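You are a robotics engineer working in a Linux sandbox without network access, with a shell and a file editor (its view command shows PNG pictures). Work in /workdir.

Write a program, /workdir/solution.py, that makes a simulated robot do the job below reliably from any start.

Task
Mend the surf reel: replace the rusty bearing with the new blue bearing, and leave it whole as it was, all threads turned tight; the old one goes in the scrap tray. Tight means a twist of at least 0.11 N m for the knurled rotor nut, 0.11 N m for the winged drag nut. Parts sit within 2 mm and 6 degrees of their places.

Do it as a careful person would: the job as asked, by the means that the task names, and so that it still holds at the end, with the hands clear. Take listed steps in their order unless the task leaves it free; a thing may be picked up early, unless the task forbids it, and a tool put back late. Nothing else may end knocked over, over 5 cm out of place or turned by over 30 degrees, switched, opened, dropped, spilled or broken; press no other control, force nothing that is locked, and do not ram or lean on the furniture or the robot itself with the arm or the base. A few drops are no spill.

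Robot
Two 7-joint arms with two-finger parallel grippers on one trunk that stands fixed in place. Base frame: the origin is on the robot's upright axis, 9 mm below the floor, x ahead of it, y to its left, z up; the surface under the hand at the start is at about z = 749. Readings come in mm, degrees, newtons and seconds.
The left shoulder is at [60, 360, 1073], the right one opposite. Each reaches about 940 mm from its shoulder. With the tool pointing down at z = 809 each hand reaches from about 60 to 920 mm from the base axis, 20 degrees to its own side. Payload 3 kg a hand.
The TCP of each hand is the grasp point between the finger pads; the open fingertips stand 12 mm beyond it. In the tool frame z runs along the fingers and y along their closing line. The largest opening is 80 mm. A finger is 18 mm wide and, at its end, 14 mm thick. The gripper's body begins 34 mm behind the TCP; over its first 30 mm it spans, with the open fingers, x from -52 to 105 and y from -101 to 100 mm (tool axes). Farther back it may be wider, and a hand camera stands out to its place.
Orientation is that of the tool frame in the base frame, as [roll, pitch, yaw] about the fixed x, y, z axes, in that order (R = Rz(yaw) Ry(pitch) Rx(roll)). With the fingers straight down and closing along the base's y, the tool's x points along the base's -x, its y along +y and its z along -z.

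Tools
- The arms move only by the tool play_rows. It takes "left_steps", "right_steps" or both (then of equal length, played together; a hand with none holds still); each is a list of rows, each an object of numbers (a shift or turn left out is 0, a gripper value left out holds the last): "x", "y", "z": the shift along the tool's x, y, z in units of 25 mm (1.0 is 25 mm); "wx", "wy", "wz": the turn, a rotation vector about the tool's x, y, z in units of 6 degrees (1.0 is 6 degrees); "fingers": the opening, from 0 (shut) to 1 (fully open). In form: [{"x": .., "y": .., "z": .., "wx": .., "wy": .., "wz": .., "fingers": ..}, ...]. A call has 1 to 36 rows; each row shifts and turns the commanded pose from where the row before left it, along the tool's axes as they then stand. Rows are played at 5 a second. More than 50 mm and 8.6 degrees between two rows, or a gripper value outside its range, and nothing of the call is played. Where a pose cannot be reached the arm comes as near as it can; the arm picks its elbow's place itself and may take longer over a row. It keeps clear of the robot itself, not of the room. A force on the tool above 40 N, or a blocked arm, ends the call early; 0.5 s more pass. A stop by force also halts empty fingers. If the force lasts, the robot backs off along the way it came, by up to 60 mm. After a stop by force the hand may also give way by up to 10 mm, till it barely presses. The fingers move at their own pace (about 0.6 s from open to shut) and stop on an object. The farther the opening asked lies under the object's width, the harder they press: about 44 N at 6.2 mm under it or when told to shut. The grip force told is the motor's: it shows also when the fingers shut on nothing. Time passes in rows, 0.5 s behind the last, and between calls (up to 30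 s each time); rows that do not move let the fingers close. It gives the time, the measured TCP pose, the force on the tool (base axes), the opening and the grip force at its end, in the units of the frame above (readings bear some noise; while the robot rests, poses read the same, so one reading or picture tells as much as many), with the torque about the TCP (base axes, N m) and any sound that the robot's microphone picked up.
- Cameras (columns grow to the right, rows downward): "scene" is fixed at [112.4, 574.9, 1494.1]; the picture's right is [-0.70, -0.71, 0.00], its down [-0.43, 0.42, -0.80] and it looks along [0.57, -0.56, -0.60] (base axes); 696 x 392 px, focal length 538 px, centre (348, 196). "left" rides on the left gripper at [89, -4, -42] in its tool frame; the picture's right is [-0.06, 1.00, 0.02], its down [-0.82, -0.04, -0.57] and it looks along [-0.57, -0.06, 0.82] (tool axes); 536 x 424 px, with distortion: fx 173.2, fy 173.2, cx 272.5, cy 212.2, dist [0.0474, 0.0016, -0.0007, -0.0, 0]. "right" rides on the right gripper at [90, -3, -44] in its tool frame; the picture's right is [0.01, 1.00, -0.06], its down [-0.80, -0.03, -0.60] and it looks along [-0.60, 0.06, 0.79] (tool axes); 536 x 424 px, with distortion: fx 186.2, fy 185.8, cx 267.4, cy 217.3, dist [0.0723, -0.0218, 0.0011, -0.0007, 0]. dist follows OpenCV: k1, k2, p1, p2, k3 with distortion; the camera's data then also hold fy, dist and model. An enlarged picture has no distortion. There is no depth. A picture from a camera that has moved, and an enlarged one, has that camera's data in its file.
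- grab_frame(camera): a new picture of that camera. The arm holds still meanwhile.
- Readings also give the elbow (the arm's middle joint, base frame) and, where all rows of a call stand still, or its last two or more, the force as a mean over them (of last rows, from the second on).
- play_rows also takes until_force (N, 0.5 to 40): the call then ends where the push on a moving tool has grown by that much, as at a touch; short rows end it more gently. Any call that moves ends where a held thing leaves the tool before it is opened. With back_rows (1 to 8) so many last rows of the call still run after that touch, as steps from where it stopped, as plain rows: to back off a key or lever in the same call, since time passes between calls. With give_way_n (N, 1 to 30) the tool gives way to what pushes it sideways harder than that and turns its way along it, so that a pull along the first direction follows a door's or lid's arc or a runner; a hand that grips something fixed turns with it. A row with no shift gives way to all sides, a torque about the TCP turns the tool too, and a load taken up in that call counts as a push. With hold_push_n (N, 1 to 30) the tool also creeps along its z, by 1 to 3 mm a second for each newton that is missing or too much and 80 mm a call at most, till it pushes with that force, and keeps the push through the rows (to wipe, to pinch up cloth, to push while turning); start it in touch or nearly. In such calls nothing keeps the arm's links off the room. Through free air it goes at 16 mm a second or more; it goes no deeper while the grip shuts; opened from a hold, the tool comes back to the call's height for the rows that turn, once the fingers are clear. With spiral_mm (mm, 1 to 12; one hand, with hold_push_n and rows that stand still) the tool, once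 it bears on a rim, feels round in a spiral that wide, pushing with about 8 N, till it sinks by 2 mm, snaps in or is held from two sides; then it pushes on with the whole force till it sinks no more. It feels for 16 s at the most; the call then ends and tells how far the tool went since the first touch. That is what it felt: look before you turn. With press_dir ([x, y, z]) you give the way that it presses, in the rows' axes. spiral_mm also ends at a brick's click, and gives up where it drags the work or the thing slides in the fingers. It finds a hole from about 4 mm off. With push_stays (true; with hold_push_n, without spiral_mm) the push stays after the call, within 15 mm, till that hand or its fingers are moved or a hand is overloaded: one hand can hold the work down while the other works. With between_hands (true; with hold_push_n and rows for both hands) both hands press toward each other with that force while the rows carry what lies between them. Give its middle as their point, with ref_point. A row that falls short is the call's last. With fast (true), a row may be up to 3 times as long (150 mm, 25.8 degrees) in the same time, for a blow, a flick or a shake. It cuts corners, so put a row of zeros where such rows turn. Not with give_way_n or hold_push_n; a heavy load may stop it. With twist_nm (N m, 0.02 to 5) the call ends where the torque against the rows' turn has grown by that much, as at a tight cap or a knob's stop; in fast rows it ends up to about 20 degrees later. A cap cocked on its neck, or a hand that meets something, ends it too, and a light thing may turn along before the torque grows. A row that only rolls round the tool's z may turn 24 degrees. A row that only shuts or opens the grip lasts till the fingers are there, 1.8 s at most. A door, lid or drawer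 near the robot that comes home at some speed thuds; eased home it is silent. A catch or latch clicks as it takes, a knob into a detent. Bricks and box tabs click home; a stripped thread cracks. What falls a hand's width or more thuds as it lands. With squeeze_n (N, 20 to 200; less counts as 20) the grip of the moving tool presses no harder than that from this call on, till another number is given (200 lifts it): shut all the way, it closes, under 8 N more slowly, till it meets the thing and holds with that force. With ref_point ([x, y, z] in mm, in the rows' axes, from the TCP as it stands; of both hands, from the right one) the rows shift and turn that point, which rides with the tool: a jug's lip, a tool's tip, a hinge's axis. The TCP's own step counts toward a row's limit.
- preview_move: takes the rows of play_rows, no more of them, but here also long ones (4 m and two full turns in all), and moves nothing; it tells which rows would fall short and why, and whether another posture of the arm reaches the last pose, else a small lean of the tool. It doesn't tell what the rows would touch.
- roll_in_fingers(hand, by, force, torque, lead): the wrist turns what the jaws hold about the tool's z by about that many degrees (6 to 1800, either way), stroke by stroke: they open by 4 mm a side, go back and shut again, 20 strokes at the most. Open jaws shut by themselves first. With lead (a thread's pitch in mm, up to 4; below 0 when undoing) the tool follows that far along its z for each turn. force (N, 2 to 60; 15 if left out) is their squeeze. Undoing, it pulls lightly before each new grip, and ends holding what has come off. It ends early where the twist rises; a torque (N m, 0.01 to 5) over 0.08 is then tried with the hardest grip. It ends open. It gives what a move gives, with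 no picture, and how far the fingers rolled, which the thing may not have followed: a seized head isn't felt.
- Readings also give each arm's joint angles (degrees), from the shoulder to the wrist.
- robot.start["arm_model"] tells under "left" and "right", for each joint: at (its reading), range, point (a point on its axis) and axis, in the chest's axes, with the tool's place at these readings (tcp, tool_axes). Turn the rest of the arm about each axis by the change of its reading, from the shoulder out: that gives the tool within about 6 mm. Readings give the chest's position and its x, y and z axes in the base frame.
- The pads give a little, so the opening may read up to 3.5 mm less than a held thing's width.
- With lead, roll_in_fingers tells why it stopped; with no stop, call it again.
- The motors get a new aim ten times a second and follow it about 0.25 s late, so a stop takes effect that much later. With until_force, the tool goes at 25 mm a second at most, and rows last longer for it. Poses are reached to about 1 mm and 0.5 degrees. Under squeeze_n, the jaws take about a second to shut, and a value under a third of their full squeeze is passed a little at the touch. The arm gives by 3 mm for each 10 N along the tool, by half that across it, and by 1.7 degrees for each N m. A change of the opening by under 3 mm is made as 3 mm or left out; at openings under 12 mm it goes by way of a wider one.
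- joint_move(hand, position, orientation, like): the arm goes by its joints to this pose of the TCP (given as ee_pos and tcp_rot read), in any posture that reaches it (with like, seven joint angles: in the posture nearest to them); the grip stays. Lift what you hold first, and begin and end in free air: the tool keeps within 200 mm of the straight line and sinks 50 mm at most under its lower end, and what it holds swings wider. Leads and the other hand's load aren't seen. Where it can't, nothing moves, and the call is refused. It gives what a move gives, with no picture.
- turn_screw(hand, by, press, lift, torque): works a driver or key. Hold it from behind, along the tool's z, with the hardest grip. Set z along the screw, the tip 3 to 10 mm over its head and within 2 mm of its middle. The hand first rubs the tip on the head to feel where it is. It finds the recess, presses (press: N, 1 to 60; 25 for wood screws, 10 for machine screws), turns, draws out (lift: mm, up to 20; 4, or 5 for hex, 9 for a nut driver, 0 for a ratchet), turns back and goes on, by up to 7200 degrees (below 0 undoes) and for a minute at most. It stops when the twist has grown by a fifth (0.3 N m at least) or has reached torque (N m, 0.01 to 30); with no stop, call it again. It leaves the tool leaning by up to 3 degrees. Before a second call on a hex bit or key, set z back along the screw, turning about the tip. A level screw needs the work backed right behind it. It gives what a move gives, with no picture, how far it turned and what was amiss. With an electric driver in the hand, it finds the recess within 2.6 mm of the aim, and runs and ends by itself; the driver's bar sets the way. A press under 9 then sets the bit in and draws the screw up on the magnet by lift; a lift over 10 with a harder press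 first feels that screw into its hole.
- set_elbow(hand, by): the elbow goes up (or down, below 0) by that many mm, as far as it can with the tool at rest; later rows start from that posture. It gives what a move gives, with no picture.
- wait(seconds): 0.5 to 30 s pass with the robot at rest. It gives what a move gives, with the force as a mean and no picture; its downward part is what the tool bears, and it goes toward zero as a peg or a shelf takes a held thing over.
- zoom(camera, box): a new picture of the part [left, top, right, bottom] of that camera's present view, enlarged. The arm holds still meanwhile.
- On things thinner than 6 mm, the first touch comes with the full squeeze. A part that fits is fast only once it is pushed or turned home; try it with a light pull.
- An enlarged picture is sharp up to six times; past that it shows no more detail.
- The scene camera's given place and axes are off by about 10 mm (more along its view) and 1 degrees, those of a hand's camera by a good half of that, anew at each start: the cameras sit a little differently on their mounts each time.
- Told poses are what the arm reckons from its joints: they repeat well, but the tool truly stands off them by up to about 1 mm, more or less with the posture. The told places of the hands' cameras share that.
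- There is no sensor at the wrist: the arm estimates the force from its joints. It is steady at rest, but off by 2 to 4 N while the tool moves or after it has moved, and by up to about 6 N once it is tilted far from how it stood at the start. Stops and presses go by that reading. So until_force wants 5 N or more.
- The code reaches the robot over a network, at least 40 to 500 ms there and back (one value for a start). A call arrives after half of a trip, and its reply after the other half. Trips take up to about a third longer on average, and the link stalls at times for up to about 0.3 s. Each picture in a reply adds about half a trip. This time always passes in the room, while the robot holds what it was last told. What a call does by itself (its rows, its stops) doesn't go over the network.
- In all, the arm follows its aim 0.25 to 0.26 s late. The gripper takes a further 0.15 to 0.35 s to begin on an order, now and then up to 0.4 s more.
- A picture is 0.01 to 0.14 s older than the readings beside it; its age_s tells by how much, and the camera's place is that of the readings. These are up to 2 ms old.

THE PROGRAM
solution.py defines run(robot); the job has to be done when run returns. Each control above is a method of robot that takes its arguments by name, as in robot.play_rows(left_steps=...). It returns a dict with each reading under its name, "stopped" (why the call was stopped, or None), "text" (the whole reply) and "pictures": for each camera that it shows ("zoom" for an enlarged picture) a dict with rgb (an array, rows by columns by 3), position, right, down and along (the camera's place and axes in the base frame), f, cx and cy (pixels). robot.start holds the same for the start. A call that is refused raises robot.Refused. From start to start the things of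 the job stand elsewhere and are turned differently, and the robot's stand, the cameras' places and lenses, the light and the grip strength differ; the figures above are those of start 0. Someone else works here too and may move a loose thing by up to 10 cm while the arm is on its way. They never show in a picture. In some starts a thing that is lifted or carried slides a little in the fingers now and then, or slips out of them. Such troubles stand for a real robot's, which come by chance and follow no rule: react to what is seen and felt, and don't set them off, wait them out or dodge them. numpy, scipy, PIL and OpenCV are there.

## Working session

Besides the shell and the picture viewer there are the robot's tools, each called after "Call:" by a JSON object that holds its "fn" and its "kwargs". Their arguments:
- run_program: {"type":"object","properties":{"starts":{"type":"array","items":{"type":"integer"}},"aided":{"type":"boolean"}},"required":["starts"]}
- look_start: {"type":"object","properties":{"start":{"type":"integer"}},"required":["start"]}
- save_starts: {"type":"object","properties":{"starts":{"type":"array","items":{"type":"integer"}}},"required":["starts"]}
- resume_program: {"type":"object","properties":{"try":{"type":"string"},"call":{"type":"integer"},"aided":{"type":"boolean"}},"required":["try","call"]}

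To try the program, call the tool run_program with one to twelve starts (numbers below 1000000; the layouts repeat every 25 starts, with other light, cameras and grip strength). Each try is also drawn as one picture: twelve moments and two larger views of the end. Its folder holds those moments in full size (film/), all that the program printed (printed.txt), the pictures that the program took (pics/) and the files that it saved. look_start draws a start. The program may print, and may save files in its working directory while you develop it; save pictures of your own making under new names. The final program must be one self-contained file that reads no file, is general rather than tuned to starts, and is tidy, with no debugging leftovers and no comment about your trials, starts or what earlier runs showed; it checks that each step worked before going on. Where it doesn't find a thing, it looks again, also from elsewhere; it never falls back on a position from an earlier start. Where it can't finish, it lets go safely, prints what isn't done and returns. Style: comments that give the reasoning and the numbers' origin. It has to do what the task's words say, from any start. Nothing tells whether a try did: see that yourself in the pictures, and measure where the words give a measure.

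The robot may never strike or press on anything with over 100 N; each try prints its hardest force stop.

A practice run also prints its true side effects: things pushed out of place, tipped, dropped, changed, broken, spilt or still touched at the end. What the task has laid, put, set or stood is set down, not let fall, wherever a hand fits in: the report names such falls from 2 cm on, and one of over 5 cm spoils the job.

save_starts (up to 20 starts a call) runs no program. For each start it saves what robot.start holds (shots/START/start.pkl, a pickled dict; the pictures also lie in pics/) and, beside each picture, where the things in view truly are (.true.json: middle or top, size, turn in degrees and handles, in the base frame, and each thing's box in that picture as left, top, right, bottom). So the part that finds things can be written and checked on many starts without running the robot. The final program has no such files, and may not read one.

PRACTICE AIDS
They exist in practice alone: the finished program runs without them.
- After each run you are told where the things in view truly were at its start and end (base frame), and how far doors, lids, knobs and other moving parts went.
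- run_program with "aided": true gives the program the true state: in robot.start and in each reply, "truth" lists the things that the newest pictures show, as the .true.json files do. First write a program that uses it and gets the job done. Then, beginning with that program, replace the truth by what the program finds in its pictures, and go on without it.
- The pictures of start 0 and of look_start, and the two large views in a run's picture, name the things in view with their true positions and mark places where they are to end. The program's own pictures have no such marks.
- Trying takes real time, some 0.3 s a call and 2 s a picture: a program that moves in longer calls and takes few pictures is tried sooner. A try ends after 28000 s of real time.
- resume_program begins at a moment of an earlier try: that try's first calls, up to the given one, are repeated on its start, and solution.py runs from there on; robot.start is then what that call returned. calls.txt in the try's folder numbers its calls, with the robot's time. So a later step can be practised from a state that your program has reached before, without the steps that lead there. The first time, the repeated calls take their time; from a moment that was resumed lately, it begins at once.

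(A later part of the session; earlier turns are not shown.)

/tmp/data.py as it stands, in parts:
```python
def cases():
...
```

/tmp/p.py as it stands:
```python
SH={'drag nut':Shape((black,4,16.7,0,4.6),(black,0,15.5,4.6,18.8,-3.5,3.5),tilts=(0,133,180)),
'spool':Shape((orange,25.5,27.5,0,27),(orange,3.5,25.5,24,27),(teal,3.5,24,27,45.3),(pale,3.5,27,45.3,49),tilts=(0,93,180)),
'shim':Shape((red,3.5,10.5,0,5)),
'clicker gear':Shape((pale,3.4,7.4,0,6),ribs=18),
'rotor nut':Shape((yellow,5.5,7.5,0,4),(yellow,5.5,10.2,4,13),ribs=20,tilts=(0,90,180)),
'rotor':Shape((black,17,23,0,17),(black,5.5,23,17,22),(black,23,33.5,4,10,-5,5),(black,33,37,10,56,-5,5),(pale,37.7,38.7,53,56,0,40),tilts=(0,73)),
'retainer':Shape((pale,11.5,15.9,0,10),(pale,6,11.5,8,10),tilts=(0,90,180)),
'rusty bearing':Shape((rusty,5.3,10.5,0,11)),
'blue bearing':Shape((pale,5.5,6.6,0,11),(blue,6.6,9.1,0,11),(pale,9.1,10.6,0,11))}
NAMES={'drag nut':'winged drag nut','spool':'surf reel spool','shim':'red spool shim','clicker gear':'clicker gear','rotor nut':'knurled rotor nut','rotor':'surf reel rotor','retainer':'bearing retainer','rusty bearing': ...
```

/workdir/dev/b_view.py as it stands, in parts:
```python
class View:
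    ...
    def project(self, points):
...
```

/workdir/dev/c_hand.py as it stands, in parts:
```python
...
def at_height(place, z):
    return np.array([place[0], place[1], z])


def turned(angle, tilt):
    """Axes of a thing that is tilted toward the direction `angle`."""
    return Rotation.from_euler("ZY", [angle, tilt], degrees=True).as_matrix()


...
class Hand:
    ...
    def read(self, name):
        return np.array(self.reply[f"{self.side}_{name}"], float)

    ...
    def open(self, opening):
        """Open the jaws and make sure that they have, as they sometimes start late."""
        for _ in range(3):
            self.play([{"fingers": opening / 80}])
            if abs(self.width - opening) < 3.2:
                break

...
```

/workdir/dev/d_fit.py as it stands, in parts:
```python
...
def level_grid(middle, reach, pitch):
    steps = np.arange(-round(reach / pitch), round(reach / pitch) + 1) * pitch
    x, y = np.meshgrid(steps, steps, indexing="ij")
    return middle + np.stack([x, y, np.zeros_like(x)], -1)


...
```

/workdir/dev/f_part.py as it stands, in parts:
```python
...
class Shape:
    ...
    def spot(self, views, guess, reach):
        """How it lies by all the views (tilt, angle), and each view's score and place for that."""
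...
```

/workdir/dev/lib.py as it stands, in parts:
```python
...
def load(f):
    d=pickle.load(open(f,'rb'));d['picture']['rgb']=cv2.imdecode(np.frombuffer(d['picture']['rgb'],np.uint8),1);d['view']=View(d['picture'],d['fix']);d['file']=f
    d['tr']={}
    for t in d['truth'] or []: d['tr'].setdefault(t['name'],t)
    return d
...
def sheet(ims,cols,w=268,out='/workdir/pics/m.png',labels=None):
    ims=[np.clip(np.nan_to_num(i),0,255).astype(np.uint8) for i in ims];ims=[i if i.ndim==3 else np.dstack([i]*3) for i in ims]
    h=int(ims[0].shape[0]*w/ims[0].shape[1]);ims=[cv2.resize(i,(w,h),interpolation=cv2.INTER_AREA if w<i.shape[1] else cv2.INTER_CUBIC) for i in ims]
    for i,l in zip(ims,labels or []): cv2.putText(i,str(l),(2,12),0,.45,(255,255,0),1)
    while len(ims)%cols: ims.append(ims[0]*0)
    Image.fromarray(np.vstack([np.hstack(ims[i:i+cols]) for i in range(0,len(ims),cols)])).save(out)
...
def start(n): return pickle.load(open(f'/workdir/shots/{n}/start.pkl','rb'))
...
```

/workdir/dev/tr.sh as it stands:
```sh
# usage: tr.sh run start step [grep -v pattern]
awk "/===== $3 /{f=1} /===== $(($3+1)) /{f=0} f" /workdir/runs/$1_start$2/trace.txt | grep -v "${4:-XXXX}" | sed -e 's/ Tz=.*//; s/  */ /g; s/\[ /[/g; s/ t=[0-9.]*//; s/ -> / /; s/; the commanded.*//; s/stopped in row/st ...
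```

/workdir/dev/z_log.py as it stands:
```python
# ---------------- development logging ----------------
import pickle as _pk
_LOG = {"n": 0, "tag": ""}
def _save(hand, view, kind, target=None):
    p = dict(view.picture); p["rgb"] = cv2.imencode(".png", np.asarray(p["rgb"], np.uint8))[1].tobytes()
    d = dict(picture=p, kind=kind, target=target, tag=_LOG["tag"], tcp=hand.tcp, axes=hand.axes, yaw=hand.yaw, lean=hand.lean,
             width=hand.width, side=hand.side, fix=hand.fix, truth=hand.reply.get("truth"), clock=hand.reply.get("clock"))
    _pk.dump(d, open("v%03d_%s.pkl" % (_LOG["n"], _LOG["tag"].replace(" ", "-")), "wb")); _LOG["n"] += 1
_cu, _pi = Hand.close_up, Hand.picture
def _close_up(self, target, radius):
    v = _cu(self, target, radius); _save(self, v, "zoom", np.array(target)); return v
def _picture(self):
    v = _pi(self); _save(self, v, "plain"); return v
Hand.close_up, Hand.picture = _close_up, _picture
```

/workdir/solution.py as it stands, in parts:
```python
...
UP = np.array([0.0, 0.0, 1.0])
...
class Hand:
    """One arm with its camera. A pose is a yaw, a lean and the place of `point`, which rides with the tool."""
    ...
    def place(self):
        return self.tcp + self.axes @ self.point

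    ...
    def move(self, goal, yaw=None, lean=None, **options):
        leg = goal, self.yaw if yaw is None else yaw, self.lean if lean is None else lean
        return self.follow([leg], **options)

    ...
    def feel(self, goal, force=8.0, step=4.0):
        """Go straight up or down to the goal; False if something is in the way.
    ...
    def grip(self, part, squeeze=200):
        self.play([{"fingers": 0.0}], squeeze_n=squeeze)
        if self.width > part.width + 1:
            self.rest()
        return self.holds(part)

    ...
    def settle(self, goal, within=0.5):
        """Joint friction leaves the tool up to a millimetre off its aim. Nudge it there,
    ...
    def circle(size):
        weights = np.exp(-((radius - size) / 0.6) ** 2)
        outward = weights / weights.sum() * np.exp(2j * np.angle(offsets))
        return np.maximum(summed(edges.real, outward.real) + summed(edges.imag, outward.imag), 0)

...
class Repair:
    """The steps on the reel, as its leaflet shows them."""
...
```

```bash
cd /workdir && cat > /tmp/a.py <<'E'
exec(open('/workdir/dev/lib.py').read());import time;exec(open('/tmp/p.py').read())
C=pickle.load(open('/workdir/dev/cases.pk','rb'))
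S=SH['rotor'];P0=S.points.copy()
for c in C:
    if c['n']!='rotor' or c['s'] not in (25,28,29): continue
    vs=[load(f)['view'] for f in c['fs']];S.tilts=(73,);o=[]
    for spin in range(-50,51,10):
        S.points=P0@turned(spin,0).T;t,a,sc,pl=S.spot(vs,c['guess'],25);o.append(f"{spin}:{a} {sc.round(2)}")
    print(c['s'],*o)
ims=[]
for n,s in (('drag nut',30),('blue bearing',28),('retainer',29),('clicker gear',29)):
    c=[c for c in C if c['n']==n and c['s']==s][0];d=load(c['coarse']);im=d['view'].rgb.copy()
    for g in level_grid(at_height(d['target'],c['z']),72,72).reshape(-1,3):
        t,a,sc,pl=SH[n].spot([d['view']],g,38)
        if sc[0]>.3: u=d['view'].project(pl[0]).astype(int);cv2.circle(im,tuple(u),18,(255,0,255),1);cv2.putText(im,f"{t} {sc[0]:.2f}",tuple(u+[10,-18]),0,.5,(255,0,255))
    ims.append(im)
sheet(ims,4,400)
E
python3 /tmp/a.py
```

```text
25 -50:318 [0.05 0.16] -40:308 [0.09 0.16] -30:307 [0.12 0.18] -20:308 [0.15 0.18] -10:310 [0.21 0.2 ] 0:309 [0.31 0.22] 10:309 [0.38 0.28] 20:309 [0.4  0.37] 30:307 [0.41 0.53] 40:306 [0.32 0.33] 50:306 [0.22 0.33]
28 -50:276 [0.17 0.12] -40:274 [0.15 0.13] -30:275 [0.19 0.14] -20:275 [0.22 0.13] -10:278 [0.29 0.13] 0:278 [0.39 0.14] 10:276 [0.46 0.2 ] 20:276 [0.49 0.25] 30:275 [0.5  0.41] 40:273 [0.53 0.48] 50:270 [0.42 0.33]
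29 -50:336 [0.08 0.2 ] -40:336 [0.11 0.26] -30:337 [0.11 0.35] -20:332 [0.2  0.38] -10:331 [0.32 0.41] 0:332 [0.46 0.52] 10:329 [0.45 0.53] 20:331 [0.42 0.33] 30:329 [0.35 0.26] 40:329 [0.25 0.23] 50:328 [0.15 0.18]
```

View /workdir/pics/m.png

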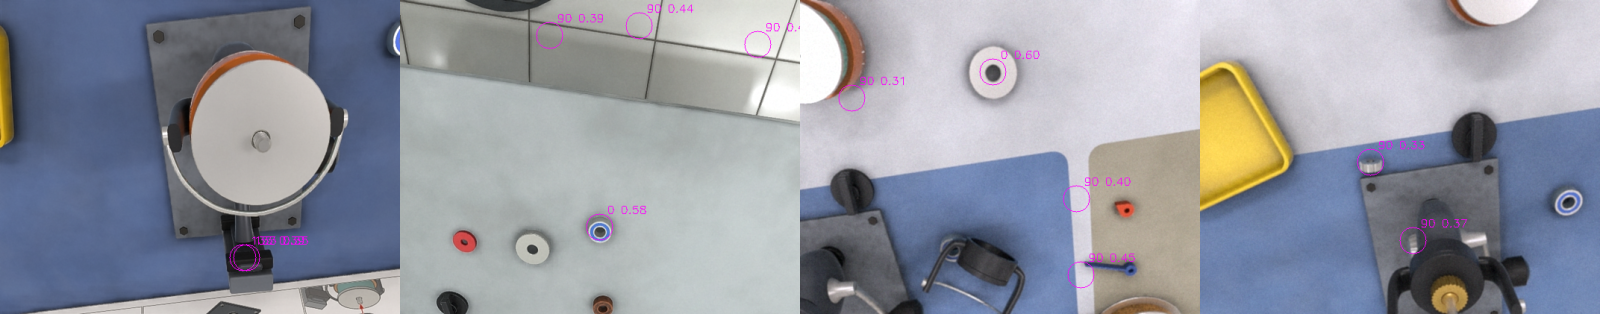

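```bash
cd /workdir && cat runs/056_start10/printed.txt runs/057_start26/printed.txt | cut -c1-230; for r in runs/05[45]_start*; do echo -n "$r: "; awk '/===== 8 /{f=1} /===== 9 /{f=0} f' $r/trace.txt | sed -n '/pick rotor/,/feel/p' | sed -e 's/ Tz=.*//; s/  */ /g; s/\[ /[/g; s/ t=[0-9.]*//; s/ y=.* F=/F/; s/.*-> //; s/#[0-9]* . at=//' | tr '\n' ' ' | cut -c1-200; awk '/===== 9 /{f=1} /===== 10 /{f=0} f' $r/trace.txt | grep -c "grip retainer.*False"; done
```

```text
a bearing retainer [-127.5  -52.1  321. ] 96.0 79 [33.0, 33.0, 10.0]
a surf reel rotor [-144.5  -55.1  316. ] 96.0 79 [80.0, 64.0, 56.0]
b bearing retainer [-127.5  -52.1  321. ] 97.0 78 [33.0, 33.0, 10.0]
b surf reel rotor [-144.5  -55.1  316. ] 97.0 79 [80.0, 64.0, 56.0]
b bearing retainer [-127.5  -52.1  321. ] 97.0 75 [33.0, 33.0, 10.0]
b surf reel rotor [-145.5  -55.1  316. ] 97.0 79 [80.0, 64.0, 56.0]
open [ 0.2 -0.1 84.6] 15.8 [-0.7  1.   5.2] [ -8. -13.  -4.] ('el rotor', array([  8.4,  -0.4, 111.2]), -93.0, 0)
grip [-0.1  0.5 84.8] 7.1 [-0.4  1.6  4.2] [-1. 24. -9.] ('el rotor', array([  8.4,  -0.4, 111.2]), -93.0, 0)
0 [-0.1  0.5 84.7] 7.1 [-0.4  0.1  1.6] [  2.  20. -11.] ('el rotor', array([  8.4,  -0.4, 111.2]), -93.0, 0)
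1 [-0.1  0.5 84.8] 7.1 [-0.3 -0.9 -1.6] [ 13.  21. -11.] ('el rotor', array([  8.4,  -0.4, 112.2]), -93.0, 1)
2 [-0.1 -0.1 88.7] 7.1 [0.4 1.2 0.6] [-10.  25. -10.] ('el rotor', array([  8.4,  -1.4, 115.2]), -93.0, 1)
3 [-0.1  0.1 90. ] 7.1 [0.1 0.8 0.8] [-8. 11. -9.] ('el rotor', array([  8.4,  -1.4, 116.2]), -93.0, 1)
4 [-0.1  0.3 92.2] 7.1 [-0.4  0.5 -0.1] [ -2. -20.  -6.] ('el rotor', array([  8.4,  -1.4, 119.2]), -93.0, 0)
5 [ 0.1 -0.  92.9] 7.1 [-1.   0.6  0.1] [ -6. -15.  -4.] ('el rotor', array([  8.4,  -1.4, 119.2]), -93.0, 0)
6 [-0.   0.3 95.1] 7.1 [-1.2  0.2 -0.4] [-31. -13. -14.] ('el rotor', array([  8.4,  -0.4, 122.2]), -93.0, 0)
7 [-0.   0.3 95.7] 7.1 [-1.4  0.4 -0.3] [-39. -19. -17.] ('el rotor', array([  8.4,  -0.4, 122.2]), -93.0, 0)
up [ -0.3   0.1 116.2] 7.1 [-2.1  0.4 -1.7] [-13. -18.  -9.] ('retainer', array([-0.6, -0.4, 95.2]), -93.0, 0) ('el rotor', array([  8.4,  -0.4, 143.2]), -93.0, 0)
runs/054_start0: True [-0. 0.4 84. ]F[-0.8 1.2 1.9] True [-0.2 0.4 172.1]F[-0.1 -1.9 0.4] True [-0.2 0.4 172.1]F[-0.1 -1.9 0.4] 
0
runs/054_start1: True [0. 0.5 84. ]F[0.1 -0.2 0. ] True [-0.3 -0.2 171.9]F[1.2 -0.6 -2.2] True [-0.3 -0.2 171.9]F[1.2 -0.6 -2.2] 
0
runs/054_start10: True [0.1 1.2 84. ]F[0. 7.7 5.4]  | stopped in row 4 (left hand): the force on the tool changed by as much as was asked; the commanded pose now lies on the row's line, as far along as the tool got Fal
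4
runs/054_start11: True [0. -0.1 84. ]F[1.4 1.6 -0.6] True [-0.5 -0. 173. ]F[1.1 0.4 -2.1] True [-0.5 -0. 173. ]F[1.1 0.4 -2.1] 
0
runs/054_start2: True [-0. -0.1 84. ]F[0. 0.2 0.8] True [0.1 -0.4 173.1]F[0.8 0.1 -0.3] True [0.1 -0.4 173.1]F[0.8 0.1 -0.3] 
0
runs/054_start3: True [0.1 0.9 84. ]F[0.4 1.7 3.1] True [-0.6 0.7 172. ]F[1.4 -0.5 0.1] True [-0.6 0.7 172. ]F[1.4 -0.5 0.1] 
0
runs/054_start4: True [0.1 -0.5 84. ]F[0.3 0.8 -1.2] True [-0. -0.5 172.1]F[0.4 -0.2 -2. ] True [-0. -0.5 172.1]F[0.4 -0.2 -2. ] 
0
runs/054_start5: True [-0. 1.4 84. ]F[1.5 1.5 1.1]  | stopped in row 3 (left hand): the force on the tool changed by as much as was asked; the commanded pose now lies on the row's line, as far along as the tool got Fa
0
runs/054_start6: True [0. 0.3 84. ]F[-1.1 -2. 0.7] True [-0.2 -0.3 171.9]F[-0.1 -0.1 -1.5] True [-0.2 -0.3 171.9]F[-0.1 -0.1 -1.5] 
0
runs/054_start7: True [0. -0.2 84. ]F[1.1 -0.2 3.1] True [0.1 -0.3 172.4]F[-0.5 0.6 0.4] True [0.1 -0.3 172.4]F[-0.5 0.6 0.4] 
0
runs/054_start8: True [0. -0.1 84. ]F[1. -0.1 1.1] True [-0.7 -0.1 171.9]F[0.4 -2.6 1.3] True [-0.7 -0.1 171.9]F[0.4 -2.6 1.3] 
0
runs/054_start9: True [0. -0.2 84. ]F[0.7 -2.3 1.2] True [0.1 0.1 172.7]F[-0.6 -0.3 -1.6] True [0.1 0.1 172.7]F[-0.6 -0.3 -1.6] 
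0
runs/055_start25: True [-0. 0.3 84. ]F[1.9 -0.4 2.2] True [0.4 0.6 172.5]F[2.2 0.3 -0.9] True [0.4 0.6 172.5]F[2.2 0.3 -0.9] 
0
runs/055_start26: True [0. 0.3 84. ]F[-0.3 1.2 4.1]  | stopped in row 3 (left hand): the force on the tool changed by as much as was asked; the commanded pose now lies on the row's line, as far along as the tool got Fa
4
runs/055_start27: True [-0. 0.1 84. ]F[0.8 0.4 1.2] True [0.5 -0.2 171.4]F[0.3 1. -1.6] True [0.5 -0.2 171.4]F[0.3 1. -1.6] 
0
runs/055_start28: True [0. 0.4 84. ]F[1.3 2.7 -0.5]  | stopped in row 3 (left hand): the force on the tool changed by as much as was asked; the commanded pose now lies on the row's line, as far along as the tool got Fa
0
runs/055_start29: True [-0. 0.3 84. ]F[0.5 1. 0.3] True [-0.2 0.1 172.1]F[0.5 -0.5 0.1] True [-0.2 0.1 172.1]F[0.5 -0.5 0.1] 
0
runs/055_start30: True [-0. 0.5 84. ]F[-0.1 1.3 2.5]  | stopped in row 3 (left hand): the force on the tool changed by as much as was asked; the commanded pose now lies on the row's line, as far along as the tool got F
0
runs/055_start31: True [0. 0.8 84. ]F[-0.6 1.7 -0.5] True [-0.1 1. 172.2]F[-0.8 -0.9 -1.8] True [-0.1 1. 172.2]F[-0.8 -0.9 -1.8] 
4
runs/055_start32: True [0. -0.1 84. ]F[-0.4 1. -0.4] True [-0.5 -0.5 171.7]F[-0.1 -0.5 -1.8] True [-0.5 -0.5 171.7]F[-0.1 -0.5 -1.8] 
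0
runs/055_start33: True [-0. 0.8 84. ]F[0.5 1.7 0.5]  | stopped in row 3 (left hand): the force on the tool changed by as much as was asked; the commanded pose now lies on the row's line, as far along as the tool got Fa
4
runs/055_start34: True [0. -0.7 84. ]F[0.1 -3.8 1.1]  | stopped in row 3 (right hand): the force on the tool changed by as much as was asked; the commanded pose now lies on the row's line, as far along as the tool got 
4
runs/055_start35: True [0. 0.4 84. ]F[-1.1 -0.9 2. ] True [0.1 0.8 171.4]F[-2.1 -0.6 2. ] True [0.1 0.8 171.4]F[-2.1 -0.6 2. ] 
0
runs/055_start36: True [-0. 0.5 84. ]F[0.1 0.5 0. ] True [0. 0.6 172.7]F[0.4 -0.9 -3.8] True [0. 0.6 172.7]F[0.4 -0.9 -3.8] 
0
```

```bash
cd /workdir && grep "TRUTH.*retainer" runs/055_start{26,31,33,34}/trace.txt | cut -c1-150; cat > dev/e2.py <<'E'
def run(robot):
    job=_S['job']=Repair(robot);h,o=job.hands;job.axis=ax=np.array([621.62, 60.39, 740.8])
    def look():
        r=robot.grab_frame(camera=h.side)
        return [((np.array(t['centre'])-ax)[2].round(),t.get('tilt')) for t in r.get('truth') or [] if 'retainer' in t['name']]
    Z=lambda z:ax+z*UP
    for method in ('twist','gentle','slow'):
      for hold,rise in ((35.3,59),(36.3,59),(34.3,59),(35.8,59),(36.6,52)):
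        h.point=np.array([0,-hold,rise]);h.move(Z(90),0,0);h.move(Z(84),0,0);h.settle(Z(84),.6);F0=h.read('contact_force')
        h.grip(job.rotor);s=f"{method} {hold} {rise} w={h.width} {h.place-ax} dF={h.read('contact_force')-F0}";p=h.place;fs=[]
        if method=='twist':
            for k in range(4):
                h.move(p+UP*3*(k+1),(15,-15,15,0)[k],turn=4);fs.append((h.place-p)[2])
        elif method=='gentle':
            for k in range(8): h.move(p+UP*1.5*(k+1));fs.append((h.place-p)[2])
        else: fs.append(h.move(p+UP*12,step=.8,until_force=15))
        ok=h.move(p+UP*40,step=4,until_force=12);print(s,np.array(fs),ok,look())
        ok=h.feel(Z(84.3),step=2)
        if h.place[2]-ax[2]>85.5: print('not down',h.place-ax)
        h.open(17)
_I=Hand.__init__
def _init(self,robot,side):
    robot.start.setdefault('pictures',{});robot.start['pictures']=robot.start['pictures'] or {};robot.start['pictures'].setdefault(side,None);_I(self,robot,side)
Hand.__init__=_init
E
cat dev/old/v2/[a-h]_*.py dev/z_log.py dev/z_trace.py dev/e2.py > solution.py
```

```text
runs/055_start26/trace.txt:   TRUTH None bearing retainer None -> [-209.6   91.6    4.2] -80.0 0
runs/055_start31/trace.txt:   TRUTH None bearing retainer None -> [-147.3  156.1    4.9] -84.0 0
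runs/055_start34/trace.txt:   TRUTH None bearing retainer None -> [-188.6  -30.8    4.2] -80.0 0
```

Call:
{"fn": "resume_program", "kwargs": {"try": "055_start26", "call": 336, "aided": true}}

```text
start 26: the program ran to its end; ended at 1061 s after 216 calls; force stops 0; side effects: none; picture: runs/058_start26/film.png
truly, at the start (base frame, mm): blue bearing middle [498.0, 0.0, 746.0], turned 30.0 degrees; surf reel rotor middle [630.0, 60.0, 852.0], turned -93.0 degrees; surf reel spool middle [621.0, 60.0, 873.0], turned -93.0 degrees; winged drag nut middle [621.0, 60.0, 907.0], turned 178.0 degrees; scrap tray top [599.0, -73.0, 744.0], turned -78.0 degrees; scrap tray middle [599.0, -73.0, 751.0], turned -78.0 degrees; red pawl middle [629.0, 322.0, 744.0], turned 52.0 degrees; gear cover middle [644.0, -410.0, 759.0], turned -160.0 degrees; pawl spring middle [669.0, 310.0, 744.0], turned 170.0 degrees; gear bridge middle [485.0, -416.0, 777.0], turned -69.0 degrees; red pawl middle [651.0, 398.0, 744.0], turned -54.0 degrees
truly, at the end (base frame, mm): blue bearing middle [498.0, 0.0, 746.0], turned 30.0 degrees; bearing retainer middle [621.0, 61.0, 836.0], turned -104.0 degrees; surf reel rotor middle [630.0, 60.0, 852.0], turned -92.0 degrees; clicker gear middle [511.0, 210.0, 743.0], turned 0.0 degrees; red spool shim middle [651.0, 210.0, 743.0], turned 179.0 degrees; surf reel spool middle [454.0, 73.0, 765.0], turned -87.0 degrees; knurled rotor nut middle [462.0, 209.0, 751.0], turned 44.0 degrees; winged drag nut middle [504.0, 113.0, 750.0], turned 166.0 degrees; scrap tray top [599.0, -73.0, 744.0], turned -78.0 degrees; scrap tray middle [599.0, -73.0, 751.0], turned -78.0 degrees; red pawl middle [629.0, 322.0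, 744.0], turned 52.0 degrees; pawl spring middle [669.0, 310.0, 744.0], turned 170.0 degrees; surf reel leaflet middle [874.0, -41.0, 873.0], turned -85.0 degrees; fly reel spool middle [777.0, 327.0, 760.0], turned -70.0 degrees; red pawl middle [651.0, 398.0, 744.0], turned -54.0 degrees; pawl spring middle [708.0, 416.0, 744.0], turned 145.0 degrees
twist 35.3 59 w=7.1 [-0.  -0.1 83.9] dF=[ 2.5 -1.1 -1.3] [ 2.5  5.4  8.7 12.3] True [(np.float64(96.0), 1)]
twist 36.3 59 w=7.4 [-0.2 -0.3 84.2] dF=[ 1.2 -1.9 -0.9] [ 3.1  6.4  9.2 12.1] True [(np.float64(95.0), 0)]
twist 34.3 59 w=7.4 [-0.5  1.3 83.6] dF=[-0.3 -1.8 -3.6] [0.4 3.2 6.8 9. ] True [(np.float64(95.0), 0)]
not down [ -0.8   0.4 102.5]
twist 35.8 59 w=7.1 [ 0.1 -0.3 84.1] dF=[ 0.6  0.5 -3. ] [ 2.3  5.2  7.7 11.7] True [(np.float64(95.0), 0)]
twist 36.6 52 w=7.4 [-0.1 -0.5 83.6] dF=[-0.1 -0.8  0.5] [ 2.9  5.8  9.3 12.1] True [(np.float64(95.0), 0)]
gentle 35.3 59 w=7.1 [ 0.4 -0.2 83.5] dF=[ 1.   0.4 -1.8] [-0.1  0.1  0.5  4.1  5.2  6.8  8.5 10.4] True [(np.float64(95.0), 0)]
gentle 36.3 59 w=7.1 [-0.3 -0.3 83.9] dF=[-0.2  0.1  0.2] [ 2.   3.   4.6  5.8  7.6  8.9 10.7 12.4] True [(np.float64(95.0), 0)]
gentle 34.3 59 w=7.1 [ 0.2  1.2 83.6] dF=[ 0.5 -0.3 -2.5] [-0.1  0.   1.   2.9  4.5  6.   7.8  9.2] True [(np.float64(95.0), 0)]
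not down [  0.4  -0.3 103.5]
gentle 35.8 59 w=7.1 [-0.8 -0.1 83. ] dF=[-1.4  0.9 -1.8] [ 0.   0.1  0.3  2.   5.6  7.2  7.9 10. ] True [(np.float64(95.0), 0)]
gentle 36.6 52 w=7.1 [ 0.4 -0.8 84.8] dF=[ 1.5 -1.8  0.4] [ 1.6  3.3  4.9  6.9  7.6  9.7 11.4 12.4] True []
slow 35.3 59 w=7.1 [-0.8  0.3 83. ] dF=[-0.8  0.1 -1.9] [ True] True [(np.float64(95.0), 0)]
slow 36.3 59 w=7.1 [-0.5  0.2 82.7] dF=[ 0.  -1.6 -2.1] [ True] True [(np.float64(95.0), 0)]
slow 34.3 59 w=7.1 [-1.1  0.4 83.2] dF=[-2.4  0.7 -3.5] [ True] True [(np.float64(95.0), 0)]
not down [  0.4  -0.6 101.8]
slow 35.8 59 w=7.1 [-0.2 -0.4 84. ] dF=[ 0.3 -0.9 -2.8] [ True] True [(np.float64(95.0), 0)]
slow 36.6 52 w=7.1 [-0.6 -0.6 84.1] dF=[ 0.1 -0.9 -1.5] [ True] True [(np.float64(95.0), 0)]
```

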